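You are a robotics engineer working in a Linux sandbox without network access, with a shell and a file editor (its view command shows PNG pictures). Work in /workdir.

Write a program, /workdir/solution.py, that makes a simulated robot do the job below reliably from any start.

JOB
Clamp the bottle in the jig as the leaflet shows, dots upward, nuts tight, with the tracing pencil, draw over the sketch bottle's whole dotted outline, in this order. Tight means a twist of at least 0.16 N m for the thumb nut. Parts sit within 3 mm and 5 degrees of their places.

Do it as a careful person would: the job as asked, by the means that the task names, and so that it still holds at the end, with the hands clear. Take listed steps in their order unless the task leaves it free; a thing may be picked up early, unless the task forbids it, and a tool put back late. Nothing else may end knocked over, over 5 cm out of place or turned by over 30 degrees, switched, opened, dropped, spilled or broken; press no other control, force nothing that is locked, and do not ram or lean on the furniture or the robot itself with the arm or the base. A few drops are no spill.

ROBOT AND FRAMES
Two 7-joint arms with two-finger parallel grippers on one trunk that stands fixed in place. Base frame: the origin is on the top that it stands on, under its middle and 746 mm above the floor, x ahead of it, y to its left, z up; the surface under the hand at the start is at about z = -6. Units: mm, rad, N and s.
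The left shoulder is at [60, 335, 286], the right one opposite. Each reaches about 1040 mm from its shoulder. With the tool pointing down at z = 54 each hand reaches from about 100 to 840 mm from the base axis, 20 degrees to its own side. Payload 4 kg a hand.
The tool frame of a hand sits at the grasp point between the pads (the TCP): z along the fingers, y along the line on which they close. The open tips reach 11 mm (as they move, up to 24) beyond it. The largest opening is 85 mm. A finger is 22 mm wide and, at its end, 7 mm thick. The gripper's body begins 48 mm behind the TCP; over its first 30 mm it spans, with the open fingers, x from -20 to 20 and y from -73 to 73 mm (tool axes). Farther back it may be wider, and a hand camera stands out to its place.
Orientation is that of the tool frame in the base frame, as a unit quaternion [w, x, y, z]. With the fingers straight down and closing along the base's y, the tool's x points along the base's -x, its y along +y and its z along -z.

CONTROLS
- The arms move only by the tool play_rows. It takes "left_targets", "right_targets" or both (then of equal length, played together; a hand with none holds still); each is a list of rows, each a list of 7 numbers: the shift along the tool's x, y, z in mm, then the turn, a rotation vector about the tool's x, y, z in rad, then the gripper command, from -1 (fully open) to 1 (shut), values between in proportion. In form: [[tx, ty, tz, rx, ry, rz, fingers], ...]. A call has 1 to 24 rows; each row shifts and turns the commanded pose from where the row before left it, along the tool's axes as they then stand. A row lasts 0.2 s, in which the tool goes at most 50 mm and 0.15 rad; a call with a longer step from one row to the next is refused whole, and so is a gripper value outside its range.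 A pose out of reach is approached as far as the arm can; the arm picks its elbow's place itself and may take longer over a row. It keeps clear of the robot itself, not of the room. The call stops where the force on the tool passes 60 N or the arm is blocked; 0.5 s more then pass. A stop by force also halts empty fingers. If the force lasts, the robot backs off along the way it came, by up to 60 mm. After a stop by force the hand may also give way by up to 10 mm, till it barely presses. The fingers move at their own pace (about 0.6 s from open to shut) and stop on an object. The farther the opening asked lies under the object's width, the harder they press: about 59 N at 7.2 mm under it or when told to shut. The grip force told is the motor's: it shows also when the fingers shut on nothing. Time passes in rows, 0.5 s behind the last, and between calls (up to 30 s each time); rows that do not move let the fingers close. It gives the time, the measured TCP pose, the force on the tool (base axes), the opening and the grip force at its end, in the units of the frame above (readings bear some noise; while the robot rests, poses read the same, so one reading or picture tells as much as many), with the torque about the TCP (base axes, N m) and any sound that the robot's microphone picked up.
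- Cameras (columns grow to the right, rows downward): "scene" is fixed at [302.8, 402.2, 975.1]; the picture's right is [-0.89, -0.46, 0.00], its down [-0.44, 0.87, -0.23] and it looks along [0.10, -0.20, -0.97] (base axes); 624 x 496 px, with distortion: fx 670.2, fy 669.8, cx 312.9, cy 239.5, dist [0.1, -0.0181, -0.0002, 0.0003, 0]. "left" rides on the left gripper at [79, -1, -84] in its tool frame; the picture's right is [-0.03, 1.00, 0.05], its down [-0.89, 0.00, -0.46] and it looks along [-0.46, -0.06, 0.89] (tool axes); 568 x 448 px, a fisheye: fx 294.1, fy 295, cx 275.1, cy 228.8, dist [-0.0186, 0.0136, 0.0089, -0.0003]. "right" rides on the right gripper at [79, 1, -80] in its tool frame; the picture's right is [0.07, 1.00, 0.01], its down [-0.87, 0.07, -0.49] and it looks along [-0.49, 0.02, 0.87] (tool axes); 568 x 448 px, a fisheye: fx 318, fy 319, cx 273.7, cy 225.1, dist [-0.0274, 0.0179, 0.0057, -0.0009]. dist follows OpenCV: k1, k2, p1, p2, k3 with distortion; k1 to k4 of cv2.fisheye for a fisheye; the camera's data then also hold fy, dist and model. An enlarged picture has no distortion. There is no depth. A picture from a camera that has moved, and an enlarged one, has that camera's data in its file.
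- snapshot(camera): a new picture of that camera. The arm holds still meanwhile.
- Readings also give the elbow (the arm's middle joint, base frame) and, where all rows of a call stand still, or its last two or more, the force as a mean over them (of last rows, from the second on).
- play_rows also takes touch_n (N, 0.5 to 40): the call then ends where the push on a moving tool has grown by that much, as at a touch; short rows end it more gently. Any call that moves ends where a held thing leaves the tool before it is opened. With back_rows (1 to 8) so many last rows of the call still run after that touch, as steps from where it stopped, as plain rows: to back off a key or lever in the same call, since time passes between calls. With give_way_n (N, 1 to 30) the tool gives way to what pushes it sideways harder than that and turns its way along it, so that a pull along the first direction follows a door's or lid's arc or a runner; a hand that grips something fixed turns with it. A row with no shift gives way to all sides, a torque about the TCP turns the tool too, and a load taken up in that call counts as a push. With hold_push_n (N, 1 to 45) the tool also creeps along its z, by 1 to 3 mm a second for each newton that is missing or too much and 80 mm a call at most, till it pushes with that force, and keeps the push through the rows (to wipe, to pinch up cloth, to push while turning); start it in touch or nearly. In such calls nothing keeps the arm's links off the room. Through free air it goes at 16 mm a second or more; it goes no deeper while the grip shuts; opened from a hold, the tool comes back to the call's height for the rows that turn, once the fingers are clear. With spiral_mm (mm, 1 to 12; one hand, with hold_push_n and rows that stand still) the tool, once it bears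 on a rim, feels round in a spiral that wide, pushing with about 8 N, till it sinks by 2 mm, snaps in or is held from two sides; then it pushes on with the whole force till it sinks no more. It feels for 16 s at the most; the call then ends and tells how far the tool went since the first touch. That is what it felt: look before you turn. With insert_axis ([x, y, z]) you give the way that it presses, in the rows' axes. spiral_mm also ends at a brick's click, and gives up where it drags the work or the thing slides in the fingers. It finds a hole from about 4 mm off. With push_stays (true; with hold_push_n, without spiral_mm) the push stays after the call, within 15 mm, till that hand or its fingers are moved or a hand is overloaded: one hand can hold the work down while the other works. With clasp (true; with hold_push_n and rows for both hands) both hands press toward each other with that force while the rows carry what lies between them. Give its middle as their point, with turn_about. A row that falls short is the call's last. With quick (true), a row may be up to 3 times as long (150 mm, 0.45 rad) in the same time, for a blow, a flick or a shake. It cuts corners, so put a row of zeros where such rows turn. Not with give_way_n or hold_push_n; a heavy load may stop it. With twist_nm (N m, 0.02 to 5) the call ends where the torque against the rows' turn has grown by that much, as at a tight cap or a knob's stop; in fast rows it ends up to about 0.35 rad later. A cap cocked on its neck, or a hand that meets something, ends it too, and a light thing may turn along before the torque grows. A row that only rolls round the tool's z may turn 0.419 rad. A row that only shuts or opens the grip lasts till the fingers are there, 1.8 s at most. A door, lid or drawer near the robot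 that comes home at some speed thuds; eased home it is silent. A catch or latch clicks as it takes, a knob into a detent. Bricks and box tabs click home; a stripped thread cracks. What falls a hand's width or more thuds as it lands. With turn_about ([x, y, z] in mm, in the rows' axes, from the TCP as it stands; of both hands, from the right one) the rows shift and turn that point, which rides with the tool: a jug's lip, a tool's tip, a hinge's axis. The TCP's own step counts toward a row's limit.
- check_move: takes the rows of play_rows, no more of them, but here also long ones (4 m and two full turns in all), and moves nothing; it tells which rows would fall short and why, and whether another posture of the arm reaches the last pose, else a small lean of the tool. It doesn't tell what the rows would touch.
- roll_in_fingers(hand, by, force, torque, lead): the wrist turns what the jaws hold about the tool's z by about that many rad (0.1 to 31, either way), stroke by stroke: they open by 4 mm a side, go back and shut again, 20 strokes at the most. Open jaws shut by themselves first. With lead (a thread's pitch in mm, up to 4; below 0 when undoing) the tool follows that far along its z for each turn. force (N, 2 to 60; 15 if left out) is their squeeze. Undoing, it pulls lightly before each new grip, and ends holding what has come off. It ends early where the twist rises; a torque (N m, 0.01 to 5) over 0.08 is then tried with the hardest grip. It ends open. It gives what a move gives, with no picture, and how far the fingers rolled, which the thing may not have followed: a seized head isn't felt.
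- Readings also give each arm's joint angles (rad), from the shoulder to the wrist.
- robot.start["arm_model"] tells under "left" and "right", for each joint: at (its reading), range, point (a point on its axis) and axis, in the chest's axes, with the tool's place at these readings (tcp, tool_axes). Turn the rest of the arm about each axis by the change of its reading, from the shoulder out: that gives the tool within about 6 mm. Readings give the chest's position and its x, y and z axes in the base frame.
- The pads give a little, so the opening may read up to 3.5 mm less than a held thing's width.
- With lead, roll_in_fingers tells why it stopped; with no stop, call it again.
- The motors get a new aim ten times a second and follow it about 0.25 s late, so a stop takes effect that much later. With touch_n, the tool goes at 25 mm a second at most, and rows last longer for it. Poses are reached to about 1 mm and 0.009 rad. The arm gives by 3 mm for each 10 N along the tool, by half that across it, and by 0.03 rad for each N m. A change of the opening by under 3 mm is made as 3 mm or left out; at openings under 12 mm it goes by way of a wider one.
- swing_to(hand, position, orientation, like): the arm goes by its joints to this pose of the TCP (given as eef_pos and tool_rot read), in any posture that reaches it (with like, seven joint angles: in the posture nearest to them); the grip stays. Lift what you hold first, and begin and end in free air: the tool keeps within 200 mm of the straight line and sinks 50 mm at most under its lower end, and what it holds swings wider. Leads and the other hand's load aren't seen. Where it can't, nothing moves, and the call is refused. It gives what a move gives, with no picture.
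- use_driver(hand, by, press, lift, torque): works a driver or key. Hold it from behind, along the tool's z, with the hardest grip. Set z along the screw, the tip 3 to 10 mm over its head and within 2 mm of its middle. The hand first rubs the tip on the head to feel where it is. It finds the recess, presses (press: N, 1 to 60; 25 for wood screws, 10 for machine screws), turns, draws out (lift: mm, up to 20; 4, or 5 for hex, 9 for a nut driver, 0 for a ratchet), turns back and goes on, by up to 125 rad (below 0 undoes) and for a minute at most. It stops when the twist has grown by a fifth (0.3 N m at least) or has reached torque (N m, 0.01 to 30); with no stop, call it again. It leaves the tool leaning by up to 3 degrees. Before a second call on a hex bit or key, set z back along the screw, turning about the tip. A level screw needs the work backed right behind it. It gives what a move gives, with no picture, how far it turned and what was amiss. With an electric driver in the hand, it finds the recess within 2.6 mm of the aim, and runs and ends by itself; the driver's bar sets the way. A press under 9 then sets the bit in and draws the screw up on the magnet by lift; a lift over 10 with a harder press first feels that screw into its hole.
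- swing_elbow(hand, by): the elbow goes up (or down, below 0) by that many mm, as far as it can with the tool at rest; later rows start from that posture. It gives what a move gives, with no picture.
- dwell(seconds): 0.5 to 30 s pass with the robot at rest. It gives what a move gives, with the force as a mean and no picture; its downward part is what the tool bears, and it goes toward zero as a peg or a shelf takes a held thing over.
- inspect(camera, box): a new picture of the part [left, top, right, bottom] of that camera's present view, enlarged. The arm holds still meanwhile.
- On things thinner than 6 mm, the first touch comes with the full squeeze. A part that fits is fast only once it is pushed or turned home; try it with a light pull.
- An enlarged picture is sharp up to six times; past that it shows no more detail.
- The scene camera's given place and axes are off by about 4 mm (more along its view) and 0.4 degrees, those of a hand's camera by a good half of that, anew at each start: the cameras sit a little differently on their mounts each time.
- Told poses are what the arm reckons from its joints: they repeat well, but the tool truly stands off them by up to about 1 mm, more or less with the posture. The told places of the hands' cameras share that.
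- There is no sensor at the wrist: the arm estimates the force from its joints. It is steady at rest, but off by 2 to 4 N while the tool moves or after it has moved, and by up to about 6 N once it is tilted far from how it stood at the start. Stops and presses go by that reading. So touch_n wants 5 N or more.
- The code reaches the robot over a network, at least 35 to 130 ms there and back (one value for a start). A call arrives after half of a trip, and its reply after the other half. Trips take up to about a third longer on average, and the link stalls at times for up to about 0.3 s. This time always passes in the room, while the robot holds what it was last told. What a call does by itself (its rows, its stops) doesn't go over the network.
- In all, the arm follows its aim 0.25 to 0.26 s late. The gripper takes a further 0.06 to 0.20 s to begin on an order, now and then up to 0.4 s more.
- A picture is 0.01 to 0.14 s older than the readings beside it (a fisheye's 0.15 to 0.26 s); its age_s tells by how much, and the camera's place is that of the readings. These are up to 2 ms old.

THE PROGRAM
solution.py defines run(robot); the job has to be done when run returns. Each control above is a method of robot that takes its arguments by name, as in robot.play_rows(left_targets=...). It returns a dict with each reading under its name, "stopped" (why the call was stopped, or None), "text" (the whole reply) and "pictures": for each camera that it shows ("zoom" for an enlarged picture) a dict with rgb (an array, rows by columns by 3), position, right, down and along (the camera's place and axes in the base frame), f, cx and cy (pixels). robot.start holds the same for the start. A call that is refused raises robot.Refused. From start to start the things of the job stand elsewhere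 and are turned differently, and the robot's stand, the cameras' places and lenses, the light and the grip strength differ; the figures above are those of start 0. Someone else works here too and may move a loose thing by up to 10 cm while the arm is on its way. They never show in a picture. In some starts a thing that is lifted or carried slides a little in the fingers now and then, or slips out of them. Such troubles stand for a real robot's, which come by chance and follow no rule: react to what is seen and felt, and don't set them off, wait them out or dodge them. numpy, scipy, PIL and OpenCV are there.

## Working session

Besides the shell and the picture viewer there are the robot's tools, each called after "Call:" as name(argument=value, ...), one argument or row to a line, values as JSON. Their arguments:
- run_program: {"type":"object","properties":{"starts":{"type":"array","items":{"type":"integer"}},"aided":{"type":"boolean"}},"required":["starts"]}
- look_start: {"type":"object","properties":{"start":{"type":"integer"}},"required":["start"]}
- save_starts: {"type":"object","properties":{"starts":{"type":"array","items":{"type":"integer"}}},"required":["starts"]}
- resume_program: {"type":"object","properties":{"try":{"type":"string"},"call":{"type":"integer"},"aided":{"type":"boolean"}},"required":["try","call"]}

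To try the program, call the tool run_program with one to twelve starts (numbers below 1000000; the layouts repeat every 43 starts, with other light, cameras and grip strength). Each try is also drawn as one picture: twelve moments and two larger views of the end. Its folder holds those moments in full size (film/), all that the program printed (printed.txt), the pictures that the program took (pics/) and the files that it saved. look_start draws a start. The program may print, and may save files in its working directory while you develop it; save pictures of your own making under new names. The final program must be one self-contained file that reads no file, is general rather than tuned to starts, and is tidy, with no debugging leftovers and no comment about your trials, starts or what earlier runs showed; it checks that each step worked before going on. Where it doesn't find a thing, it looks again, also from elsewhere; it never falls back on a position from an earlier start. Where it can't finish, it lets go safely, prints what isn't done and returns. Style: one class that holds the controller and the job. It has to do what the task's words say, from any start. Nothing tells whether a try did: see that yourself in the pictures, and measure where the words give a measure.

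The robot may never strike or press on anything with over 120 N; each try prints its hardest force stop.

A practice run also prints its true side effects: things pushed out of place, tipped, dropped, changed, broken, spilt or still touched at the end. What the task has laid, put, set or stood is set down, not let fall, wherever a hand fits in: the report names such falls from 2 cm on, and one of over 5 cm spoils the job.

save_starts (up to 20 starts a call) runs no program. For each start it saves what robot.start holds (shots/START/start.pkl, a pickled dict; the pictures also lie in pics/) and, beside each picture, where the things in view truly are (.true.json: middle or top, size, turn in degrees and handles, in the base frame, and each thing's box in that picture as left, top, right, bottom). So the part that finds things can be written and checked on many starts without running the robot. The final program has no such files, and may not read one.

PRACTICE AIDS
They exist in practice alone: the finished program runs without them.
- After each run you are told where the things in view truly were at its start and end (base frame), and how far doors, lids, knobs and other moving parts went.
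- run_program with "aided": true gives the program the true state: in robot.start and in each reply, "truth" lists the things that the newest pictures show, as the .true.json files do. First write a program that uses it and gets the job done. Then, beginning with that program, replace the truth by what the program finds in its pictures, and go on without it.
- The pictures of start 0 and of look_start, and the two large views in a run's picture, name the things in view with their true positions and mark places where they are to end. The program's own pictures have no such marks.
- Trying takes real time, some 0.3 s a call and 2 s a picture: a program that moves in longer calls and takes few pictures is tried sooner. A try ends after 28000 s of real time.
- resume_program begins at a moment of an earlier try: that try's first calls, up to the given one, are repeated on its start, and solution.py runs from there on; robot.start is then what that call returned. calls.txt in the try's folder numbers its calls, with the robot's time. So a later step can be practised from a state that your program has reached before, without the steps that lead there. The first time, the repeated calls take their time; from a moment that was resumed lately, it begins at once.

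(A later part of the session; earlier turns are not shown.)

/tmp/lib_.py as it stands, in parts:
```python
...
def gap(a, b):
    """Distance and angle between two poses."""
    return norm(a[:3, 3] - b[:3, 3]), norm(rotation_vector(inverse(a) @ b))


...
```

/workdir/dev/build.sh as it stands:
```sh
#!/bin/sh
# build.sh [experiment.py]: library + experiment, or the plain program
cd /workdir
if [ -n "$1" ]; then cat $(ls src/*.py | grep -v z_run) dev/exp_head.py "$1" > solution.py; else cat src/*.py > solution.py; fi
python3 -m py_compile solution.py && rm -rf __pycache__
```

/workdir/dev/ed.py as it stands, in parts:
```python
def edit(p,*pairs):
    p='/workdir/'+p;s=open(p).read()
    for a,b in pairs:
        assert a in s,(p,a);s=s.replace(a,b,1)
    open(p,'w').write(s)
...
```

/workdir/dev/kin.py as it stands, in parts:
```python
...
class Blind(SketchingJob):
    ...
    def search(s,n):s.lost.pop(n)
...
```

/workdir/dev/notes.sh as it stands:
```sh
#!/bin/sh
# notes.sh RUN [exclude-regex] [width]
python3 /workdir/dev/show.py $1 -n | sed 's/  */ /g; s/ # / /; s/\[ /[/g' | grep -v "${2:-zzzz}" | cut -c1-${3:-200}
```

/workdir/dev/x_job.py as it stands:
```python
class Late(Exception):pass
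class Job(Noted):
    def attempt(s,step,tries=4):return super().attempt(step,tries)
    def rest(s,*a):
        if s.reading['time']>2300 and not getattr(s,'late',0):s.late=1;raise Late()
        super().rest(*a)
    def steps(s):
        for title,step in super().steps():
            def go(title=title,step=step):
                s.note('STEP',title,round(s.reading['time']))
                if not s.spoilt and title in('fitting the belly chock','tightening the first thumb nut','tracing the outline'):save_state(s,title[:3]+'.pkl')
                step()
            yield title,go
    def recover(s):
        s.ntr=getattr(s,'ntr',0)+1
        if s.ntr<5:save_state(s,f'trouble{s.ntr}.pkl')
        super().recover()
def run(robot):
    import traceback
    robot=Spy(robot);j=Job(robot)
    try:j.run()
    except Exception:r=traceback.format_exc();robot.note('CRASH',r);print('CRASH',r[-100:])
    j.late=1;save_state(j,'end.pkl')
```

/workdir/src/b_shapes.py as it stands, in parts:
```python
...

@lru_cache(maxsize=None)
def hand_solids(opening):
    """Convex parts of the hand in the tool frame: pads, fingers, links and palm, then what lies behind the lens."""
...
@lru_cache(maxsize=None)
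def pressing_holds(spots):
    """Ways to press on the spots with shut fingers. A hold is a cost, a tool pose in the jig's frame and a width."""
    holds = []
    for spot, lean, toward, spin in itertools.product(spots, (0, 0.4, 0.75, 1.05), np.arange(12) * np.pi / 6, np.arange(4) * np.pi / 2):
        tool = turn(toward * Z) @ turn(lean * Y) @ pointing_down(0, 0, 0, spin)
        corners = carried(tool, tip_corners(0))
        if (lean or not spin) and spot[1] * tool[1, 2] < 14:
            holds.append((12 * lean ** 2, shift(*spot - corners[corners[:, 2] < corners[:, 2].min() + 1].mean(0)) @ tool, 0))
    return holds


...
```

View /tmp/m.png

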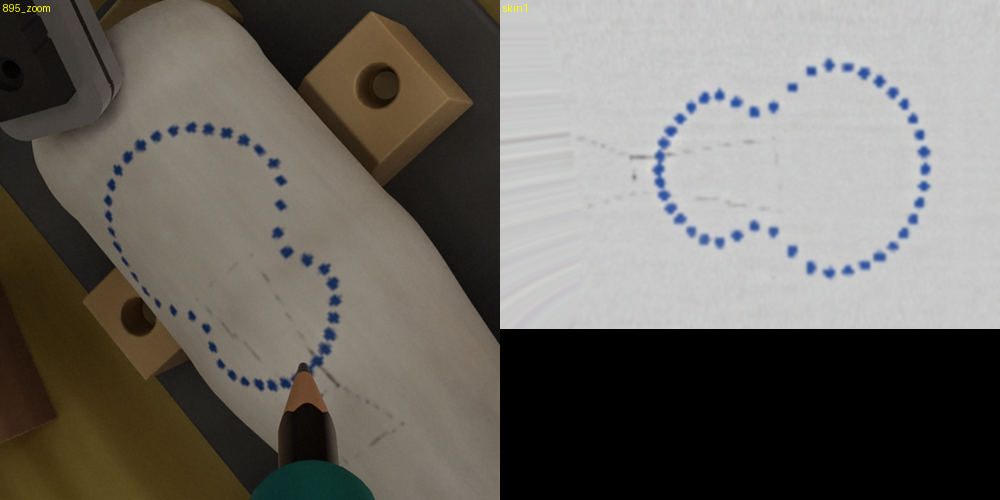

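```bash
cd /workdir/dev; export OMP_NUM_THREADS=1; timeout 280 python3 kin.py 0 0 1 4 7 18 36 2>&1 | cut -c1-220; cat ../src/h_look.py ../src/h_search.py
```

```text
multiprocessing.pool.RemoteTraceback: 
"""
Traceback (most recent call last):
  File "/workdir/dev/kin.py", line 67, in one
    if j.attempt(step):j.log.append('FAIL');break
       ~~~~~~~~~^^^^^^
  File "/tmp/lib_.py", line 2355, in attempt
    step()
    ~~~~^^
  File "/tmp/lib_.py", line 2049, in screw
    plan = self.plan_screwing(name)
  File "/tmp/lib_.py", line 1521, in plan_screwing
    plan = self.plan_with_hold(hand, self.strokes(hand, name), pressing_holds(spots))
                                                               ~~~~~~~~~~~~~~^^^^^^^
TypeError: unhashable type: 'list'
"""

The above exception was the direct cause of the following exception:

Traceback (most recent call last):
  File "/workdir/dev/kin.py", line 75, in <module>
    for s,bad in p.imap(one,[(i,seed) for i in ids or range(43)]):
                 ~~~~~~^^^^^^^^^^^^^^^^^^^^^^^^^^^^^^^^^^^^^^^^^^
TypeError: unhashable type: 'list'

    # ------------------------------------------------------------ close looks

    def bodies(self, without):
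        """The solids and poses of the things that may screen another one."""
        poses = dict(self.poses, **{name: self.tool(hand) @ pose for hand, (name, pose) in self.held.items()})
        return [(SHAPES[name]["solids"], pose) for name, pose in poses.items() if name not in (without, REST)]

    def riders(self, name):
        """The things that move along with one."""
        held_by = HOLDERS.get(name)
        together = held_by in self.poses and name in self.poses and gap(self.poses[held_by], self.poses[name])[0] < 20
        return self.fitted if name == JIG else [held_by] if together else []

    def move_record(self, name, pose):
        """Notes a thing's new pose, and that of what has moved along."""
        change = pose @ inverse(self.poses.get(name, pose))
        for part in self.riders(name):
            if name == JIG or abs(pose[2, 3] - self.poses[name][2, 3]) < 8:
                self.poses[part] = change @ self.poses[part]
        if name in HOLDERS:
            self.poses.setdefault(HOLDERS[name], pose @ shift(z=-PENCIL_IN_BLOCK * (name == PENCIL)))
        if name == JIG:
            self.table = pose[2, 3]
        self.poses[name] = pose

    def sight(self, hand, name, details=(), tilt=0.0):
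        """Fits a thing close to where it is thought to be; tells whether it is there."""
        shape, others = SHAPES[name], self.bodies(name)
        view = self.enlarge(hand, carried(self.poses[name], shape["skin"]), 14)
        pose, support = fit_near(name, self.poses[name], view, others, 11, tilt) if view else (self.poses[name], 0)
        self.note("sight", name, round(support, 2), (inverse(self.poses[name]) @ pose)[:3, 3], np.degrees(rotation_vector(inverse(self.poses[name]) @ pose)))
        if support < 0.45:
            return False
        closer = self.enlarge(hand, carried(pose, details)) if len(details) else None
        if closer:
            pose, _ = refine_pose(shape, pose, [closer], pose @ shift(*np.mean(details, 0)), [0.5, 0.5, 0, 0, 0, 0.002],
                                  others, reaches=(1.0, 0.8))
        self.move_record(name, pose)
        return True

    def watch(self, hand, name, details=()):
        """Looks at a thing till it is seen at rest; tells whether it is still about where it was thought to be."""
        first, last = self.poses[name], None
        for _ in range(6):
            self.rest(0.7)
            if not self.sight(hand, name, details if last is not None else ()):
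                self.search(name)
                return False
            if last is not None and gap(last, self.poses[name])[0] < 1.0:
                break
            last = self.poses[name]
        return gap(first, self.poses[name])[0] < 14

    def look_down_on(self, point, distance=215.0, aside=15.0):
        """Brings a hand's camera over a point, which then lies by aside mm toward the fingers; gives that hand."""
        kit, options = self.kit_spheres(), []
        for hand, yaw, lean, share in itertools.product(HANDS, np.arange(12) * np.pi / 6, (0, 0.3), (1, 0.85)):
            tool = pointing_down(0, 0, 0, yaw) @ turn(lean * Y)
            wanted = shift(*(point + share * distance * Z - carried(tool, self.mounts[hand][:3, 3] - aside * X))) @ tool
            tool = within_reach(self.arms[hand], wanted)
            margin = self.margin(hand, tool, self.opening(hand), kit)
            cost = 4 * (hand != self.busy) + 2 * gap(tool, self.aims[hand])[1] + 10 * lean - 30 * share + 0.3 * gap(tool, wanted)[0]
            options.append((margin - 200 * (margin < 0) - cost - self.doubt(hand, tool), hand, tool))
        _, hand, tool = max(options, key=lambda option: option[:2])
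        self.travel(hand, tool)
        self.rest()
        return hand

    def measure_jig(self):
        """Measures the jig from above; gives the hand that looks at it."""
        for _ in range(3):
            hand = self.look_down_on(carried(self.poses[JIG], (-10, 0, BOTTLE_IN_JIG)), 250, 45)
            if self.watch(hand, JIG):
                return hand
        raise Trouble("the jig base isn't at rest")

    def nut_height(self, hand, name):
        """How far above the clamp bar a nut sits on its stud, or None if it isn't seen there."""
        shape, others = SHAPES[name], self.bodies(name)
        pose = self.poses[JIG] @ shift(STUD_X, HOLE_OFFSET * NUT_SIDES[name], NUT_IN_JIG + 4)
        view = self.enlarge(hand, carried(pose, shape["skin"]), 14)
        if view:
            pose = search_pose(shape, pose, [view], pose, [0, 0, 9, 0, 0, 0], others)
            pose, support = refine_pose(shape, pose, [view], pose, [0.05, 0.05, 3, 0, 0, 0], others)
            self.note("nut", support, (inverse(self.poses[JIG]) @ pose)[:3, 3])
            if support > 0.4:
                self.poses[name] = pose
                return (pose - self.poses[JIG])[2, 3] - NUT_IN_JIG
        return None

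    def check_hold(self, hand):
        if hand in self.held and self.opening(hand) < SHAPES[self.held[hand][0]]["width"] * 0.35:
            name, in_hand = self.held.pop(hand)
            self.lost[name] = self.tool(hand) @ in_hand
            raise Trouble(f"the {name} slipped out of the fingers")

    def fit_in_hand(self, hand, least=0.45):
        """Finds how the held thing sits in the fingers."""
        self.check_hold(hand)
        name, expected = self.held[hand]
        shape = SHAPES[name]
        view = self.enlarge(hand, carried(self.tool(hand) @ expected, shape["skin"]), 10)
        tool, fits = view["tool"], []
        small = name in (*NUTS, PENCIL)
        for spans in ([1.5, 0, 0 if small else 1.5, 0, 0.02, 0], [10, 0, 10, 0, 0.2, 0]):
            pose = search_pose(shape, tool @ expected, [view], tool, spans)
            fits.append(refine_pose(shape, pose, [view], tool, [2, 1, 0.05 if small else 2, 0.01, 0.03, 0.01]))
        pose, support = fits[fits[1][1] > fits[0][1] + 0.08]
        self.note("in hand", name, [round(f[1], 2) for f in fits], (inverse(tool) @ pose)[:3, 3] - expected[:3, 3], np.degrees(rotation_vector(inverse(tool) @ pose @ inverse(expected))))
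        if support < least:
            raise Trouble(f"the {name} doesn't sit in the fingers as it should")
        if support > 0.45:
            self.held[hand] = name, inverse(tool) @ pose

    # ------------------------------------------------------------ finding things

    def find_leaflet(self):
        """Finds the leaflet, which also tells where the walls are. Till then the hands only draw in and turn."""
        views = []
        for least in (0.55, 0.5, 0.4):
            views += [self.snapshot(camera) for camera in ("scene", *HANDS)]
            score, pose = spot_leaflet(views, self.table)
            self.note("leaflet", score, pose[:3, 3], np.degrees(yaw_of(pose)))
            if score > least:
                self.poses[LEAFLET] = pose @ shift(y=-6)
                return
            for hand in HANDS:
                drawn_in = at_radius(self.arms[hand], at_height(self.aims[hand], 370), 300)
                self.move(hand, at_height(self.aims[hand], 370), touch_n=15)
                self.move(hand, drawn_in @ turn(-0.4 * self.arms[hand]["roll_sense"] * self.joints(hand)[6] * Z), touch_n=15)
            self.rest()
        raise Trouble("the leaflet isn't found")

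    def is_vacant(self, name, pose):
        """Whether a thing can be at a pose: in nothing else, and off the table only if it has fallen onto something."""
        points = carried(pose, core(name))
        depths = {part: depth_in(SHAPES[part], carried(inverse(place), points)).max() for part, place in self.poses.items()
                  if part not in (name, LEAFLET, HOLDERS.get(name), *self.riders(name))}
        aloft = carried(pose, SHAPES[name]["skin"])[:, 2].min() > self.table + 17
        borne = name in self.lost and any(depth > -25 for part, depth in depths.items() if part not in NUTS)
        return (max(depths.values(), default=0) < 1 and (borne or not aloft)
                and in_work_area((inverse(self.poses[LEAFLET]) @ pose)[:3, 3]))

    def recognise(self, hand, name, poses, count):
        """Of the first vacant poses, the one that enlarged views bear out best, with its support beyond chance."""
        shape, others, views, best = SHAPES[name], self.bodies(name), [], (None, 0.0)
        for pose in itertools.islice(filter(partial(self.is_vacant, name), poses), count):
            skin = carried(pose, shape["skin"])
            view = next((view for view in views if in_picture(view, project(view, skin)).all()), None)
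            if view is None and len(views) < 4:
                view = self.enlarge(hand, skin, 20)
                views += [view] if view else []
            if view:
                pose, support = fit_near(name, pose, view, others, 5)
                edges = len(edge_profiles(shape, pose, [view], pose, 1, others)[0])
                self.note("  try", name, round(support, 2), edges, pose[:3, 3], pose[2, :3], view["file"])
                best = max(best, (pose, support - 2 / np.sqrt(edges + 1)), key=lambda fit: fit[1])
        return best

    def identify(self, view, name, middle, upsets):
        """Looks for a thing round a middle in a hand's view; tells whether it was found."""
        view, poses, best = dict(view, screens=self.bodies(name)), [], (None, 0.0)
        for upset in range(upsets + 1):
            poses = poses[:2] + list(itertools.islice(spot(name, upset, view, middle, (260, 180, 90)[upset]), 60))
            if upset >= min(upsets, 1):
                best = max(best, self.recognise(view["camera"], name, poses, (3, 12, 40)[upset]), key=lambda fit: fit[1])
            if best[1] > 0.6:
                break
        self.note("identify", name, round(best[1], 2))
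        if best[1] > 0.49:
            self.move_record(name, best[0])
            self.lost.pop(name, None)
        return best[1] > 0.49

    def search(self, *names):
        """Looks for things from one place after another, each time where they are likeliest to be."""
        area = grid(np.arange(-640, 660, 40), np.arange(-640, 160, 40), [0])
        area = area[in_work_area(area)]
        chance = 0.05 + (np.abs(area[:, :2] - [15, -270]) < [450, 240]).all(1)
        area, missing = carried(at_height(self.poses[LEAFLET], self.table), area), list(names)
        last = self.lost.get(names[0], self.poses.get(names[0]))
        if last is not None:
            chance += 3000 * np.exp(-norm(area[:, :2] - last[:2, 3]) / 45)
        for look in range(16):
            if look == 6:
                chance += self.hints(missing[0], area) * chance.sum()
            middle = area[(np.exp(-(cdist(area, area) / 190) ** 2) @ chance).argmax()]
            chance *= 1 - 0.5 * (norm(area - middle) < 130)
            try:
                view = self.snapshot(self.look_down_on(middle, 380, 90))
            except Trouble:
                continue
            finally:
                self.spoilt.append((self.busy, self.last_goal))
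            self.note("look", self.busy, middle, view["file"])
            self.calibrate(self.busy)
            missing = [name for name in missing if not self.identify(view, name, middle, 2 if name in self.lost else int(look > 7))]
            if not missing:
                return
            clear = np.mean([in_sight(view, area[None] + offset)[0][0] for offset in grid((-40, 40), (-40, 40), [0])], 0)
            chance *= 1 - 0.92 * clear ** 2 * (np.abs(area - middle).max(1) < 230)
        raise Trouble(f"the {missing[0]} isn't found")

    def hints(self, name, area):
        """Which points of the area lie by something that the scene camera might take for a thing."""
        view = self.snapshot("scene")
        poses = [pose for upset in (0, 1) for pose in
                 itertools.islice(filter(partial(self.is_vacant, name), spot(name, upset, view, area.mean(0), 600)), 2)]
        return sum(norm(area - pose[:3, 3]) < 60 for pose in poses)

    def survey(self):
        """Finds the leaflet, the kit and the table's height."""
        for hand in HANDS:
            self.calibrate(hand)
        if LEAFLET not in self.poses:
            self.find_leaflet()
        missing = [name for name in KIT if name not in self.poses]
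        if missing:
            self.search(*missing)
        self.measure_jig()
        for name in KIT:
            usual = self.table + stances(name, 0)[0][0][2, 3]
            if abs(self.poses[name][2, 3] - usual) < 8:
                self.move_record(name, at_height(self.poses[name], usual))
```

```bash
cd /workdir/dev; export OMP_NUM_THREADS=1; python3 - <<'EOF'
from ed import *
edit('src/b_shapes.py',('@lru_cache(maxsize=None)\ndef pressing_holds','def pressing_holds'))
edit('src/h_look.py',('''                self.search(name)
                return False
''','''                self.spoilt.append((hand, self.aims[hand]))
                self.search(name)
                if gap(first, self.poses[name])[0] > 14:
                    self.spoilt.clear()
                return False
'''))
edit('src/h_search.py',('''        last = self.lost.get(names[0], self.poses.get(names[0]))
''','''        last, spoilt = self.lost.get(names[0], self.poses.get(names[0])), list(self.spoilt)
'''),('''            if not missing:
                return
''','''            if not missing:
                self.spoilt = spoilt
                return
'''))
EOF
timeout 560 python3 kin.py 0 0 1 2 3 4 7 10 11 18 19 21 29 36 40 41 42 2>&1 | cut -c1-220
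```

```text
0/0 sim 421 cpu 23 r27/9/B r27/9/B r14 worst -7 
1/0 sim 491 cpu 29 r23/9/B r23/9/B r-1 worst -6 REACH(fitti the belly chock roll)*2
2/0 sim 529 cpu 31 l-2/5/P r23/9/B r-7 worst -5 
3/0 sim 472 cpu 26 l23/9/B l27/9/B l14 worst (-11, 'tightening t', 'arm', 'screw>__enter__>holding>move') 
4/0 sim 492 cpu 30 l28/9/B l28/9/B r6 worst (-11, 'tightening t', 'arm', 'screw>__enter__>holding>move') relay first thumb nut -inf shift jig base 212
7/0 sim 467 cpu 26 r22/9/B l12/9/B l-45 PRESS worst 2 
10/0 sim 459 cpu 50 r28/9/B r23/9/B r-36 PRESS worst -3 
11/0 sim 423 cpu 34 r19/9/B r9/5/B r-43 PRESS worst (-9, 'tracing the ', 'arm', 'attempt>draw>trace_outline>move') 
18/0 sim 485 cpu 27 l28/9/B l28/9/B l16 worst -5 
19/0 sim 481 cpu 39 r23/9/B r18/9/B r-3 worst -8 
21/0 sim 594 cpu 39 r23/9/B r23/9/B l3 r-11 worst (-9, 'tracing the ', 'arm', 'attempt>draw>trace_outline>move') [tracicing the outline: work can't be held still]
29/0 sim 505 cpu 58 r18/9/B r21/9/B l23/9/B l-43 PRESS worst (-13, 'tracing the ', 'arm', 'attempt>draw>trace_outline>move') REACH(fitti the belly chock roll)*2 [tightsecond thumb nut: work can't be held still] [tracicin
36/0 sim 500 cpu 40 l28/9/B r-5/5/P l10 worst -5 
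40/0 sim 544 cpu 73 r23/9/B r17/9/B l-41 PRESS worst -4 
41/0 sim 472 cpu 28 l23/9/B l23/9/B l2 worst (-10, 'tracing the ', 'arm', 'attempt>draw>trace_outline>move') 
42/0 sim 481 cpu 27 l23/9/B l23/9/B l6 worst -7 
```

```bash
cd /workdir/dev; ./build.sh dev/x_job.py
```

```text
(no output)
```

Call:
run_program(
  starts=[301,303,304,309,311,314,319,320,322,337,339,342],
)

```text
start 301: the program ran to its end; ended at 1506 s after 1208 calls; force stops 0; side effects: none; picture: runs/040_start301/film.png
truly, at the start (base frame, mm): jig base middle [343.0, 252.0, 44.0], turned 52.0 degrees; belly chock middle [421.0, 430.0, 9.0], turned 34.0 degrees; neck chock middle [383.0, 109.0, 14.0], turned -15.0 degrees; sketch bottle middle [118.0, 115.0, 33.0], turned -134.0 degrees; clamp bar middle [466.0, 514.0, 6.0], turned -33.0 degrees; thumb nut middle [518.0, 288.0, 1.0], turned -144.0 degrees; thumb nut middle [612.0, 292.0, 1.0], turned 29.0 degrees; tracing pencil middle [235.0, -17.0, 62.0], turned -27.0 degrees; sketching leaflet middle [561.0, -5.0, 130.0], turned -146.0 degrees; pencil block middle [235.0, -17.0, 17.0], turned -134.0 degrees; bottle rest middle [124.0, 108.0, 11.0], turned 136.0 degrees
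truly, at the end (base frame, mm): jig base middle [343.0, 251.0, 44.0], turned 52.0 degrees; belly chock middle [370.0, 286.0, 29.0], turned 52.0 degrees; neck chock middle [303.0, 201.0, 34.0], turned -128.0 degrees; sketch bottle middle [343.0, 252.0, 54.0], turned 141.0 degrees; clamp bar middle [303.0, 200.0, 66.0], turned -128.0 degrees; thumb nut middle [274.0, 223.0, 85.0], turned -142.0 degrees; thumb nut middle [332.0, 177.0, 85.0], turned 65.0 degrees; tracing pencil middle [234.0, -16.0, 62.0], turned 177.0 degrees; bottle rest middle [125.0, 108.0, 11.0], turned 136.0 degrees; pencil block middle [234.0, -17.0, 17.0], turned -134.0 degrees; sketching leaflet middle [561.0, -5.0, 130.0], turned -146.0 degrees
The bottle is clamped, its outline is traced and the pencil is back in its block.

start 303: the program ran to its end; ended at 316 s after 212 calls; force stops 0; side effects: none; picture: runs/040_start303/film.png
truly, at the start (base frame, mm): jig base middle [181.0, -77.0, 44.0], turned 112.0 degrees; belly chock middle [300.0, 180.0, 9.0], turned -136.0 degrees; neck chock middle [95.0, 203.0, 14.0], turned 164.0 degrees; sketch bottle middle [246.0, -376.0, 33.0], turned -76.0 degrees; clamp bar middle [201.0, -287.0, 6.0], turned 68.0 degrees; thumb nut middle [373.0, -10.0, 1.0], turned -155.0 degrees; thumb nut middle [467.0, 212.0, 1.0], turned -130.0 degrees; tracing pencil middle [385.0, -206.0, 62.0], turned -172.0 degrees; pencil block middle [385.0, -206.0, 17.0], turned -62.0 degrees; sketching leaflet middle [559.0, -27.0, 119.0], turned -101.0 degrees; art brush middle [672.0, -610.0, 122.0], turned 28.0 degrees; bottle rest middle [255.0, -374.0, 11.0], turned -166.0 degrees; art brush middle [684.0, -617.0, 124.0], turned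 31.0 degrees; art brush middle [685.0, -635.0, 124.0], turned -17.0 degrees; art brush middle [678.0, -645.0, 124.0], turned -49.0 degrees; acrylic tub middle [786.0, -452.0, 31.0], turned -125.0 degrees
truly, at the end (base frame, mm): jig base middle [181.0, -77.0, 44.0], turned 112.0 degrees; belly chock middle [300.0, 180.0, 9.0], turned -136.0 degrees; neck chock middle [95.0, 203.0, 14.0], turned 164.0 degrees; sketch bottle middle [246.0, -376.0, 33.0], turned -76.0 degrees; clamp bar middle [201.0, -287.0, 6.0], turned 68.0 degrees; thumb nut middle [373.0, -10.0, 1.0], turned -155.0 degrees; thumb nut middle [467.0, 212.0, 1.0], turned -130.0 degrees; tracing pencil middle [385.0, -206.0, 62.0], turned -172.0 degrees; bottle rest middle [255.0, -374.0, 11.0], turned -166.0 degrees; pencil block middle [385.0, -206.0, 17.0], turned -62.0 degrees
Stopped, as the right hand was stopped on its way. Not done: finding the kit, fitting the belly chock, fitting the neck chock, fitting the sketch bottle, turning the dots upward, fitting the clamp bar, fitting the first thumb nut, fitting the second thumb nut, tightening the first thumb nut, tightening the second thumb nut, tracing the outline, putting the pencil back, checking the bottle.

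start 304: the program ran to its end; ended at 1592 s after 1184 calls; force stops 0; side effects: none; picture: runs/040_start304/film.png
truly, at the start (base frame, mm): jig base middle [269.0, -247.0, 41.0], turned -90.0 degrees; belly chock middle [102.0, -77.0, 6.0], turned 156.0 degrees; neck chock middle [370.0, -473.0, 11.0], turned -169.0 degrees; sketch bottle middle [164.0, -559.0, 30.0], turned -121.0 degrees; clamp bar middle [386.0, -263.0, 3.0], turned -50.0 degrees; thumb nut middle [389.0, -126.0, -2.0], turned 123.0 degrees; thumb nut middle [319.0, 101.0, -2.0], turned -146.0 degrees; tracing pencil middle [234.0, -416.0, 59.0], turned 27.0 degrees; sketching leaflet middle [578.0, -173.0, 119.0], turned -77.0 degrees; art brush middle [562.0, -841.0, 121.0], turned -121.0 degrees; art brush middle [593.0, -825.0, 119.0], turned -44.0 degrees; art brush middle [574.0, -845.0, 120.0], turned -89.0 degrees; art brush middle [591.0, -837.0, 120.0], turned -37.0 degrees; sketching brush holder middle [573.0, -823.0, 68.0], turned -138.0 degrees; acrylic tub middle [683.0, -684.0, 31.0], turned -78.0 degrees; bottle rest middle [172.0, -564.0, 8.0], turned 149.0 degrees
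truly, at the end (base frame, mm): jig base middle [269.0, -251.0, 41.0], turned -91.0 degrees; belly chock middle [268.0, -295.0, 26.0], turned 89.0 degrees; neck chock middle [271.0, -186.0, 31.0], turned -92.0 degrees; sketch bottle middle [270.0, -250.0, 50.0], turned -2.0 degrees; clamp bar middle [271.0, -186.0, 63.0], turned -92.0 degrees; thumb nut middle [308.0, -187.0, 82.0], turned 32.0 degrees; thumb nut middle [234.0, -185.0, 82.0], turned 81.0 degrees; tracing pencil middle [233.0, -416.0, 59.0], turned -159.0 degrees; pencil block middle [234.0, -416.0, 14.0], turned -100.0 degrees; bottle rest middle [172.0, -564.0, 8.0], turned 149.0 degrees; sketching leaflet middle [578.0, -173.0, 119.0], turned -77.0 degrees
The bottle is clamped, its outline is traced and the pencil is back in its block.

start 309: the program ran to its end; ended at 2316 s after 1875 calls; force stops 0; side effects: none; picture: runs/040_start309/film.png
truly, at the start (base frame, mm): jig base middle [379.0, -269.0, 48.0], turned -133.0 degrees; belly chock middle [225.0, -205.0, 13.0], turned -78.0 degrees; neck chock middle [392.0, -477.0, 18.0], turned -49.0 degrees; sketch bottle middle [504.0, -538.0, 36.0], turned -22.0 degrees; clamp bar middle [168.0, -77.0, 10.0], turned 95.0 degrees; thumb nut middle [260.0, -106.0, 5.0], turned -91.0 degrees; thumb nut middle [300.0, 138.0, 5.0], turned -96.0 degrees; tracing pencil middle [507.0, -354.0, 66.0], turned -38.0 degrees; bottle rest middle [507.0, -529.0, 15.0], turned -112.0 degrees; pencil block middle [507.0, -354.0, 21.0], turned -62.0 degrees; sketching leaflet middle [575.0, -5.0, 137.0], turned -43.0 degrees
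truly, at the end (base frame, mm): jig base middle [379.0, -271.0, 48.0], turned -133.0 degrees; belly chock middle [349.0, -303.0, 33.0], turned -133.0 degrees; neck chock middle [423.0, -223.0, 38.0], turned -132.0 degrees; sketch bottle middle [379.0, -271.0, 57.0], turned -43.0 degrees; clamp bar middle [423.0, -222.0, 70.0], turned 47.0 degrees; thumb nut middle [450.0, -248.0, 89.0], turned 137.0 degrees; thumb nut middle [396.0, -198.0, 89.0], turned 117.0 degrees; tracing pencil middle [503.0, -353.0, 129.0], turned -20.0 degrees; pencil block middle [504.0, -354.0, 21.0], turned -62.0 degrees; bottle rest middle [507.0, -529.0, 15.0], turned -112.0 degrees; sketching leaflet middle [575.0, -5.0, 137.0], turned -43.0 degrees
CRASH e()
                                                                   ^^^^^^^^^^^^
<run_path>.Late

start 311: the program ran to its end; ended at 1583 s after 1186 calls; force stops 0; side effects: none; picture: runs/040_start311/film.png
truly, at the start (base frame, mm): jig base middle [373.0, -267.0, 42.0], turned -163.0 degrees; belly chock middle [300.0, 54.0, 7.0], turned 32.0 degrees; neck chock middle [427.0, -438.0, 12.0], turned -17.0 degrees; sketch bottle middle [581.0, -445.0, 31.0], turned -35.0 degrees; clamp bar middle [44.0, -189.0, 4.0], turned -13.0 degrees; thumb nut middle [401.0, -98.0, -1.0], turned 96.0 degrees; thumb nut middle [142.0, 30.0, -1.0], turned 10.0 degrees; tracing pencil middle [560.0, -282.0, 60.0], turned -172.0 degrees; sketching leaflet middle [572.0, -20.0, 117.0], turned -41.0 degrees; bottle rest middle [586.0, -437.0, 9.0], turned -125.0 degrees; pencil block middle [560.0, -282.0, 15.0], turned -56.0 degrees
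truly, at the end (base frame, mm): jig base middle [371.0, -267.0, 42.0], turned -165.0 degrees; belly chock middle [329.0, -278.0, 27.0], turned 15.0 degrees; neck chock middle [434.0, -250.0, 32.0], turned -165.0 degrees; sketch bottle middle [371.0, -267.0, 52.0], turned -75.0 degrees; clamp bar middle [435.0, -250.0, 64.0], turned 15.0 degrees; thumb nut middle [444.0, -286.0, 83.0], turned -62.0 degrees; thumb nut middle [425.0, -214.0, 83.0], turned -118.0 degrees; tracing pencil middle [558.0, -284.0, 60.0], turned 89.0 degrees; pencil block middle [558.0, -283.0, 15.0], turned -56.0 degrees; sketching leaflet middle [572.0, -20.0, 117.0], turned -41.0 degrees; bottle rest middle [586.0, -437.0, 9.0], turned -125.0 degrees
The bottle is clamped, its outline is traced and the pencil is back in its block.

start 314: the program ran to its end; ended at 1618 s after 1346 calls; force stops 0; side effects: none; picture: runs/040_start314/film.png
truly, at the start (base frame, mm): jig base middle [325.0, 86.0, 46.0], turned -123.0 degrees; belly chock middle [142.0, 96.0, 11.0], turned -150.0 degrees; neck chock middle [474.0, 201.0, 16.0], turned 78.0 degrees; sketch bottle middle [119.0, -92.0, 34.0], turned -160.0 degrees; clamp bar middle [148.0, 284.0, 8.0], turned 123.0 degrees; thumb nut middle [313.0, 447.0, 3.0], turned -129.0 degrees; thumb nut middle [359.0, 299.0, 3.0], turned -35.0 degrees; tracing pencil middle [227.0, -38.0, 64.0], turned 178.0 degrees; sketching leaflet middle [521.0, -39.0, 128.0], turned -120.0 degrees; pencil block middle [227.0, -38.0, 19.0], turned -128.0 degrees; bottle rest middle [123.0, -101.0, 13.0], turned 110.0 degrees
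truly, at the end (base frame, mm): jig base middle [326.0, 86.0, 46.0], turned -123.0 degrees; belly chock middle [301.0, 50.0, 31.0], turned 57.0 degrees; neck chock middle [361.0, 141.0, 36.0], turned -123.0 degrees; sketch bottle middle [325.0, 86.0, 55.0], turned -34.0 degrees; clamp bar middle [361.0, 141.0, 68.0], turned 57.0 degrees; thumb nut middle [392.0, 120.0, 87.0], turned 95.0 degrees; thumb nut middle [331.0, 161.0, 87.0], turned -167.0 degrees; tracing pencil middle [225.0, -37.0, 64.0], turned 162.0 degrees; pencil block middle [226.0, -37.0, 19.0], turned -127.0 degrees; art brush middle [177.0, -518.0, 114.0], turned -113.0 degrees; art brush middle [189.0, -518.0, 112.0], turned -115.0 degrees; art brush middle [165.0, -506.0, 114.0], turned -161.0 degrees; art brush middle [165.0, -495.0, 114.0], turned 167.0 degrees; bottle rest middle [123.0, -101.0, 13.0], turned 110.0 degrees; sketching leaflet middle [521.0, -39.0, 128.0], turned -120.0 degrees; sketching brush holder middle [184.0, -499.0, 66.0], turned 150.0 degrees
The bottle is clamped, its outline is traced and the pencil is back in its block.

start 319: the program ran to its end; ended at 1674 s after 1356 calls; force stops 0; side effects: none; picture: runs/040_start319/film.png
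truly, at the start (base frame, mm): jig base middle [334.0, 269.0, 45.0], turned -141.0 degrees; belly chock middle [135.0, 204.0, 10.0], turned -21.0 degrees; neck chock middle [475.0, 358.0, 15.0], turned 64.0 degrees; sketch bottle middle [152.0, 2.0, 34.0], turned -150.0 degrees; clamp bar middle [398.0, 457.0, 7.0], turned -49.0 degrees; thumb nut middle [639.0, 447.0, 2.0], turned 149.0 degrees; thumb nut middle [655.0, 367.0, 2.0], turned -150.0 degrees; tracing pencil middle [273.0, 86.0, 63.0], turned -71.0 degrees; sketching leaflet middle [520.0, 54.0, 130.0], turned -128.0 degrees; pencil block middle [273.0, 86.0, 18.0], turned -113.0 degrees; bottle rest middle [157.0, -7.0, 12.0], turned 120.0 degrees
truly, at the end (base frame, mm): jig base middle [335.0, 269.0, 45.0], turned -143.0 degrees; belly chock middle [299.0, 243.0, 30.0], turned 37.0 degrees; neck chock middle [386.0, 309.0, 35.0], turned -142.0 degrees; sketch bottle middle [334.0, 270.0, 55.0], turned -53.0 degrees; clamp bar middle [386.0, 309.0, 67.0], turned -143.0 degrees; thumb nut middle [409.0, 279.0, 86.0], turned -17.0 degrees; thumb nut middle [364.0, 338.0, 86.0], turned 35.0 degrees; tracing pencil middle [271.0, 86.0, 63.0], turned 177.0 degrees; pencil block middle [272.0, 87.0, 18.0], turned -113.0 degrees; bottle rest middle [157.0, -7.0, 12.0], turned 120.0 degrees; sketching leaflet middle [520.0, 54.0, 130.0], turned -128.0 degrees; art brush middle [165.0, -410.0, 113.0], turned -105.0 degrees; art brush middle [176.0, -410.0, 113.0], turned -73.0 degrees
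The bottle is clamped, its outline is traced and the pencil is back in its block.

start 320: the program ran to its end; ended at 1588 s after 1219 calls; force stops 0; side effects: none; picture: runs/040_start320/film.png
truly, at the start (base frame, mm): jig base middle [274.0, -366.0, 48.0], turned 148.0 degrees; belly chock middle [630.0, -269.0, 13.0], turned 45.0 degrees; neck chock middle [401.0, -136.0, 18.0], turned -75.0 degrees; sketch bottle middle [545.0, -549.0, 36.0], turned -21.0 degrees; clamp bar middle [118.0, -4.0, 10.0], turned 121.0 degrees; thumb nut middle [435.0, -224.0, 5.0], turned -140.0 degrees; thumb nut middle [172.0, -105.0, 5.0], turned -18.0 degrees; tracing pencil middle [508.0, -417.0, 66.0], turned 78.0 degrees; pencil block middle [508.0, -417.0, 21.0], turned -63.0 degrees; bottle rest middle [548.0, -540.0, 15.0], turned -111.0 degrees; sketching leaflet middle [602.0, -3.0, 135.0], turned -35.0 degrees
truly, at the end (base frame, mm): jig base middle [271.0, -367.0, 48.0], turned 148.0 degrees; belly chock middle [234.0, -343.0, 33.0], turned -33.0 degrees; neck chock middle [326.0, -402.0, 38.0], turned 147.0 degrees; sketch bottle middle [271.0, -367.0, 57.0], turned -123.0 degrees; clamp bar middle [326.0, -402.0, 69.0], turned -32.0 degrees; thumb nut middle [346.0, -371.0, 88.0], turned 42.0 degrees; thumb nut middle [306.0, -433.0, 88.0], turned -139.0 degrees; tracing pencil middle [508.0, -416.0, 66.0], turned 148.0 degrees; pencil block middle [508.0, -417.0, 21.0], turned -62.0 degrees; bottle rest middle [547.0, -540.0, 15.0], turned -111.0 degrees
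The bottle is clamped, its outline is traced and the pencil is back in its block.

start 322: the program ran to its end; ended at 1884 s after 1464 calls; force stops 0; side effects: none; picture: runs/040_start322/film.png
truly, at the start (base frame, mm): jig base middle [206.0, -18.0, 45.0], turned 108.0 degrees; belly chock middle [193.0, 328.0, 10.0], turned -90.0 degrees; neck chock middle [281.0, 175.0, 15.0], turned -89.0 degrees; sketch bottle middle [227.0, -328.0, 34.0], turned -115.0 degrees; clamp bar middle [331.0, -53.0, 7.0], turned -8.0 degrees; thumb nut middle [392.0, 115.0, 2.0], turned -33.0 degrees; thumb nut middle [390.0, -86.0, 2.0], turned -116.0 degrees; tracing pencil middle [392.0, -170.0, 63.0], turned 174.0 degrees; sketching leaflet middle [563.0, 39.0, 129.0], turned -84.0 degrees; pencil block middle [392.0, -170.0, 18.0], turned -64.0 degrees; acrylic tub middle [687.0, -446.0, 32.0], turned -129.0 degrees; bottle rest middle [236.0, -332.0, 12.0], turned 155.0 degrees
truly, at the end (base frame, mm): jig base middle [204.0, -15.0, 45.0], turned 107.0 degrees; belly chock middle [191.0, 28.0, 30.0], turned 107.0 degrees; neck chock middle [223.0, -77.0, 35.0], turned 107.0 degrees; sketch bottle middle [204.0, -15.0, 55.0], turned -164.0 degrees; clamp bar middle [223.0, -77.0, 67.0], turned 107.0 degrees; thumb nut middle [258.0, -66.0, 86.0], turned 61.0 degrees; thumb nut middle [187.0, -87.0, 86.0], turned -17.0 degrees; tracing pencil middle [391.0, -169.0, 63.0], turned -153.0 degrees; pencil block middle [392.0, -169.0, 18.0], turned -64.0 degrees; bottle rest middle [236.0, -331.0, 12.0], turned 155.0 degrees
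The bottle is clamped, its outline is traced and the pencil is back in its block.

start 337: the program ran to its end; ended at 1695 s after 1436 calls; force stops 0; side effects: none; picture: runs/040_start337/film.png
truly, at the start (base frame, mm): jig base middle [267.0, 217.0, 46.0], turned -98.0 degrees; belly chock middle [299.0, 523.0, 11.0], turned 178.0 degrees; neck chock middle [184.0, 495.0, 16.0], turned -21.0 degrees; sketch bottle middle [148.0, -64.0, 35.0], turned -65.0 degrees; clamp bar middle [175.0, 240.0, 8.0], turned -8.0 degrees; thumb nut middle [371.0, 134.0, 3.0], turned -36.0 degrees; thumb nut middle [319.0, 369.0, 3.0], turned 84.0 degrees; tracing pencil middle [335.0, 18.0, 64.0], turned 105.0 degrees; pencil block middle [335.0, 18.0, 19.0], turned -77.0 degrees; bottle rest middle [157.0, -60.0, 13.0], turned -155.0 degrees; sketching leaflet middle [587.0, 276.0, 131.0], turned -78.0 degrees
truly, at the end (base frame, mm): jig base middle [268.0, 217.0, 46.0], turned -99.0 degrees; belly chock middle [261.0, 173.0, 31.0], turned -99.0 degrees; neck chock middle [277.0, 281.0, 36.0], turned -99.0 degrees; sketch bottle middle [267.0, 216.0, 56.0], turned -9.0 degrees; clamp bar middle [277.0, 282.0, 68.0], turned -99.0 degrees; thumb nut middle [241.0, 287.0, 87.0], turned -129.0 degrees; thumb nut middle [314.0, 276.0, 87.0], turned -7.0 degrees; tracing pencil middle [334.0, 20.0, 64.0], turned -106.0 degrees; pencil block middle [334.0, 19.0, 19.0], turned -77.0 degrees; bottle rest middle [157.0, -60.0, 13.0], turned -155.0 degrees; sketching leaflet middle [587.0, 276.0, 131.0], turned -78.0 degrees
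The bottle is clamped, its outline is traced and the pencil is back in its block.

start 339: the program ran to its end; ended at 1393 s after 1139 calls; force stops 0; side effects: none; picture: runs/040_start339/film.png
truly, at the start (base frame, mm): jig base middle [444.0, -239.0, 46.0], turned 50.0 degrees; belly chock middle [280.0, -185.0, 11.0], turned -51.0 degrees; neck chock middle [220.0, -329.0, 16.0], turned -82.0 degrees; sketch bottle middle [516.0, -527.0, 35.0], turned -54.0 degrees; clamp bar middle [486.0, -405.0, 8.0], turned -89.0 degrees; thumb nut middle [106.0, -145.0, 3.0], turned 159.0 degrees; thumb nut middle [157.0, -91.0, 3.0], turned 15.0 degrees; tracing pencil middle [564.0, -337.0, 64.0], turned -87.0 degrees; bottle rest middle [524.0, -522.0, 13.0], turned -144.0 degrees; sketching leaflet middle [576.0, -26.0, 128.0], turned -37.0 degrees; pencil block middle [564.0, -337.0, 19.0], turned -41.0 degrees
truly, at the end (base frame, mm): jig base middle [445.0, -239.0, 46.0], turned 49.0 degrees; belly chock middle [473.0, -205.0, 31.0], turned -131.0 degrees; neck chock middle [402.0, -288.0, 36.0], turned 49.0 degrees; sketch bottle middle [444.0, -239.0, 56.0], turned 139.0 degrees; clamp bar middle [402.0, -288.0, 68.0], turned 49.0 degrees; thumb nut middle [430.0, -312.0, 87.0], turned -177.0 degrees; thumb nut middle [374.0, -264.0, 87.0], turned 64.0 degrees; tracing pencil middle [563.0, -338.0, 64.0], turned -147.0 degrees; pencil block middle [563.0, -338.0, 19.0], turned -41.0 degrees; sketching leaflet middle [576.0, -26.0, 128.0], turned -37.0 degrees; bottle rest middle [524.0, -522.0, 13.0], turned -144.0 degrees
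The bottle is clamped, its outline is traced and the pencil is back in its block.

start 342: the program ran to its end; ended at 1665 s after 1252 calls; force stops 0; side effects: none; picture: runs/040_start342/film.png
truly, at the start (base frame, mm): jig base middle [224.0, 1.0, 42.0], turned -101.0 degrees; belly chock middle [153.0, 231.0, 7.0], turned 5.0 degrees; neck chock middle [354.0, 59.0, 12.0], turned 26.0 degrees; sketch bottle middle [281.0, -291.0, 31.0], turned -103.0 degrees; clamp bar middle [113.0, -172.0, 4.0], turned -30.0 degrees; thumb nut middle [237.0, 242.0, -1.0], turned 60.0 degrees; thumb nut middle [380.0, 292.0, -1.0], turned -105.0 degrees; tracing pencil middle [234.0, -184.0, 60.0], turned -132.0 degrees; sketching leaflet middle [500.0, -38.0, 120.0], turned -95.0 degrees; bottle rest middle [290.0, -293.0, 9.0], turned 167.0 degrees; pencil block middle [234.0, -184.0, 15.0], turned -82.0 degrees; acrylic tub middle [608.0, -503.0, 29.0], turned -132.0 degrees; art brush middle [547.0, -620.0, 118.0], turned -166.0 degrees; art brush middle [553.0, -631.0, 118.0], turned -134.0 degrees; art brush middle [581.0, -630.0, 116.0], turned -89.0 degrees; art brush middle [569.0, -637.0, 118.0], turned -86.0 degrees
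truly, at the end (base frame, mm): jig base middle [226.0, -1.0, 42.0], turned -102.0 degrees; belly chock middle [217.0, -44.0, 27.0], turned -102.0 degrees; neck chock middle [239.0, 63.0, 32.0], turned -102.0 degrees; sketch bottle middle [226.0, -1.0, 52.0], turned -12.0 degrees; clamp bar middle [239.0, 63.0, 64.0], turned -102.0 degrees; thumb nut middle [276.0, 55.0, 83.0], turned -42.0 degrees; thumb nut middle [203.0, 70.0, 83.0], turned 120.0 degrees; tracing pencil middle [233.0, -184.0, 60.0], turned 139.0 degrees; pencil block middle [233.0, -184.0, 15.0], turned -82.0 degrees; sketching leaflet middle [500.0, -38.0, 120.0], turned -95.0 degrees; bottle rest middle [290.0, -293.0, 9.0], turned 167.0 degrees
The bottle is clamped, its outline is traced and the pencil is back in its block.
```

```bash
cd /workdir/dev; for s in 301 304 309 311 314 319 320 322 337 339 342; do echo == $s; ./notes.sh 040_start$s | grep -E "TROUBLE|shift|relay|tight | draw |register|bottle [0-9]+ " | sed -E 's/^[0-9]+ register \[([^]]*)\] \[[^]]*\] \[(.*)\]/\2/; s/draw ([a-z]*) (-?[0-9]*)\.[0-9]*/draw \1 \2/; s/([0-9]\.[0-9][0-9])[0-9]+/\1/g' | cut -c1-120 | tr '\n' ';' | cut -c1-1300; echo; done
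```

```text
== 301
199 bottle 44 0.3 -0.6;266 TROUBLE the fingers missed the first thumb nut;580 tight 0.30 0.76;757 tight 0.29 0.34;766 bottle 44 1.6 -5.0;790 bottle 44 -0.5 -0.3;804 draw right 12 [0.17 0.13 -0.98] [-0.68 0.07 -0.73] [77.81 -0.55 66.72] 52.0;0.51 -0.45;0.23 -0.48;0.34 -0.48;0.29 -0.48;0.77 -0.42;0.97 -0.4 ;0.51 -0.51;0.14 -0.49;0.92 -0.69;0.94 -0.52;1206 bottle 43 0.4 0.8;

== 304
217 bottle 44 -0.2 3.0;249 bottle 44 -0.2 1.1;561 tight 0.44 -2.49;734 tight 0.36 0.39;743 bottle 44 2.4 -5.1;765 bottle 44 0.8 -0.4;786 draw right -1 [-0.22 -0.34 -0.92] [0.43 0.31 -0.85] [-3.71 -2.64 67.71] 49.33;0.6 -0.64;0.46 -0.67;0.06 -0.65;0.04 -0.57;-0.29 -0.47;1.24 -0.61;1.04 -0.33;-1.07 -0.26;-0.81 -0.3 ;0.19 -0.51;0.88 -0.52;1182 bottle 44 1.1 -0.9;

== 309
224 bottle 44 -0.3 0.7;364 TROUBLE the work can't be held still;374 TROUBLE the first thumb nut isn't seen on its stud;401 TROUBLE the first thumb nut isn't seen on its stud;599 tight 0.21 -0.57;863 tight 0.35 -2.13;872 bottle 44 0.6 -5.1;889 bottle 44 -0.6 -0.4;905 draw right -4 [-0.47 -0.19 -0.86] [0.3 0.08 -0.95] [-17.52 -0.72 68.62] 45.23;-0.99 -0.1 ;-0.87 0.16;-0.94 0.22;-0.96 -0.07;0.76 -0.11;0.57 -0.14;-1.2 0.01;-1.15 -0.06;-0.68 -0.22;-0.76 0.04;-0.72 -0.14;-0.83 0.05;-0.77 -0.27;-1.08 -0.22;-0.99 -0.26;1451 TROUBLE a part of the outline isn't drawn over;1492 bottle 43 -0.6 -0.1;1506 draw right -14 [-0.24 -0.2 -0.95] [0.56 0.07 -0.82] [-4.82 -0.63 67.51] 49.33;-0.54 -0.52;-0.47 -0.36;-0.51 -0.6 ;-0.53 -0.35;0.27 -0.37;0.2 0.12;-0.8 0.14;-0.85 -0.71;-0.28 -0.54;-0.2 -0.22;

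== 311
61 TROUBLE there is no clear way for the right hand;68 TROUBLE there is no clear way for the right hand;238 bottle 44 -0.4 0.1;557 tight 0.39 2.69;718 tight 0.29 None;727 bottle 44 0.2 -4.9;747 bottle 44 -0.3 1.1;761 draw right -36 [0. -0. -1.] [0.34 0.59 -0.73] [-32.23 -7.32 106.71] 0;-0.1 -2.03;0.09 -5.63;-0.24 -5.87;-0.24 -5.58;-0.32 -6.34;0.35 -5.63;0.6 -5.92;0.2 -5.56;-0.73 -6.02;0.09 -5.67;0.18 -5.84;1158 bottle 44 0.5 -4.0;1184 bottle 44 -0.3 -0.3;

== 314
230 bottle 44 -0.0 -6.8;262 bottle 44 -0.3 0.0;262 relay clamp bar 9.02 [0. 0. 1. 140. 160. 2.81];278 relay clamp bar 30 [0. 0. 1. 140. 160. 2.81];661 tight 0.38 -1.53;865 tight 0.34 None;874 bottle 44 3.6 -5.4;901 bottle 44 -0.2 -1.8;916 draw left 2 [0.48 -0. -0.88] [-0.3 -0.4 -0.87] [74.52 3.43 67.89] 52.0;1.07 -3.05;1.1 -3.03;1.01 -2.96;0.96 -2.95;0.88 -3.02;1.34 -2.77;0.7 -2.78;0.67 -2.79;1.25 -2.71;0.97 -2.6 ;1345 bottle 44 0.3 -3.2;

== 319
236 bottle 44 -0.4 -4.5;265 bottle 44 -0.6 -0.8;706 tight 0.34 0.40;885 tight 0.50 -3.74;894 bottle 44 3.4 -5.5;930 bottle 44 -0.4 -1.9;951 draw left 15 [-0. 0. -1.] [-0.68 0.07 -0.73] [77.81 -0.55 66.72] 52.0;0.3 -2.13;0.46 -2.04;0.47 -2.05;0.25 -2.09;1.13 -1.94;0.85 -2.05;0.37 -1.85;0.24 -1.81;0.89 -1.76;0.8 -1.61;1354 bottle 44 0.3 -2.0;

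== 320
210 bottle 44 -0.6 -1.8;520 tight 0.36 3.55;749 tight 0.41 3.10;759 bottle 44 3.7 -5.4;793 bottle 44 -0.2 -1.9;813 draw right -2 [0.17 0.13 -0.98] [-0.56 0.47 -0.68] [76.82 -4.05 66.26] 52.0;0.19 -2.32;0.12 -2.31;0.18 -2.29;0.23 -2.29;0.23 -2.11;0.17 -2.15;0.1 -2.3;0.04 -2.33;0.24 -2.26;0.33 -2.29;1217 bottle 44 0.5 -2.2;

== 322
264 bottle 44 -0.2 -5.1;295 bottle 44 -0.4 -0.8;673 tight 0.33 -0.45;849 tight 0.33 -0.01;858 bottle 44 1.2 -5.7;878 bottle 44 -0.3 -0.6;905 draw left -1 [0.48 -0. -0.88] [-0.3 -0.4 -0.87] [74.52 3.43 67.89] 52.0;912 TROUBLE the work can't be held still;954 bottle 44 -0.4 -1.0;971 draw left -12 [0.48 -0. -0.88] [-0.3 -0.4 -0.87] [74.52 3.43 67.89] 52.0;983 TROUBLE the work can't be held still;1014 bottle 44 -0.5 -1.0;1032 draw right -11 [0.48 0. -0.88] [-0.3 0.33 -0.9 ] [74.52 -2.8 68.15] 52.0;0.26 -1.12;0.29 -1.11;0.5 -1.19;0.32 -1.08;0.77 -1.04;1.01 -1.31;0.24 -1.33;0.21 -1.21;0.74 -1.08;0.84 -1.15;1462 bottle 44 0.8 -1.3;

== 337
130 TROUBLE the neck chock slipped out of the fingers;250 bottle 44 0.0 -5.6;270 bottle 44 0.0 0.0;440 TROUBLE the first thumb nut isn't seen on its stud;719 tight 0.29 -1.89;725 TROUBLE the left hand was stopped on its way;963 tight 0.36 0.53;973 bottle 44 4.5 -4.8;1001 bottle 44 -0.3 -0.1;1015 draw right 4 [-0.48 -0. -0.88] [0.43 -0.15 -0.89] [-3.71 1.32 68.07] 49.33;-0.68 -1.66;-0.2 -1.95;-0.28 -1.89;-0.42 -1.74;-0.56 -2.04;-0.7 -1.71;-0.77 -1.91;-1.01 -1.89;-0.9 -2.26;-0.85 -2.01;1434 bottle 44 -0.4 -2.1;

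== 339
190 bottle 44 -0.1 -0.6;507 tight 0.34 None;670 tight 0.33 0.47;679 bottle 44 3.3 -5.1;710 bottle 44 0.0 -0.5;724 draw right -5 [0.48 0. -0.88] [-0.3 -0.16 -0.94] [74.52 1.4 68.53] 52.0;0.98 -0.48;1.33 -0.52;1.04 -0.41;0.95 -0.47;2.07 -0.73;1.95 -0.43;0.93 -0.47;0.67 -0.44;1.28 -0.23;1.62 -0.33;1138 bottle 44 1.1 -0.7;

== 342
230 bottle 44 -0.1 -5.2;247 bottle 44 -0.3 0.4;325 TROUBLE something is in the way of the first thumb nut;605 tight 0.33 -1.04;783 tight 0.43 0.51;792 bottle 44 2.1 -5.4;815 bottle 44 -0.1 0.3;829 draw left 2 [0.48 0. -0.88] [-0.3 -0.4 -0.87] [74.52 3.43 67.89] 52.0;1.42 0.36;1.71 0.43;1.78 0.3 ;1.64 0.62;1.32 0.67;1.32 0.59;0.97 0.6 ;1.17 0.59;1.21 0.72;1.16 0.55;1250 bottle 43 0.8 0.4;
```

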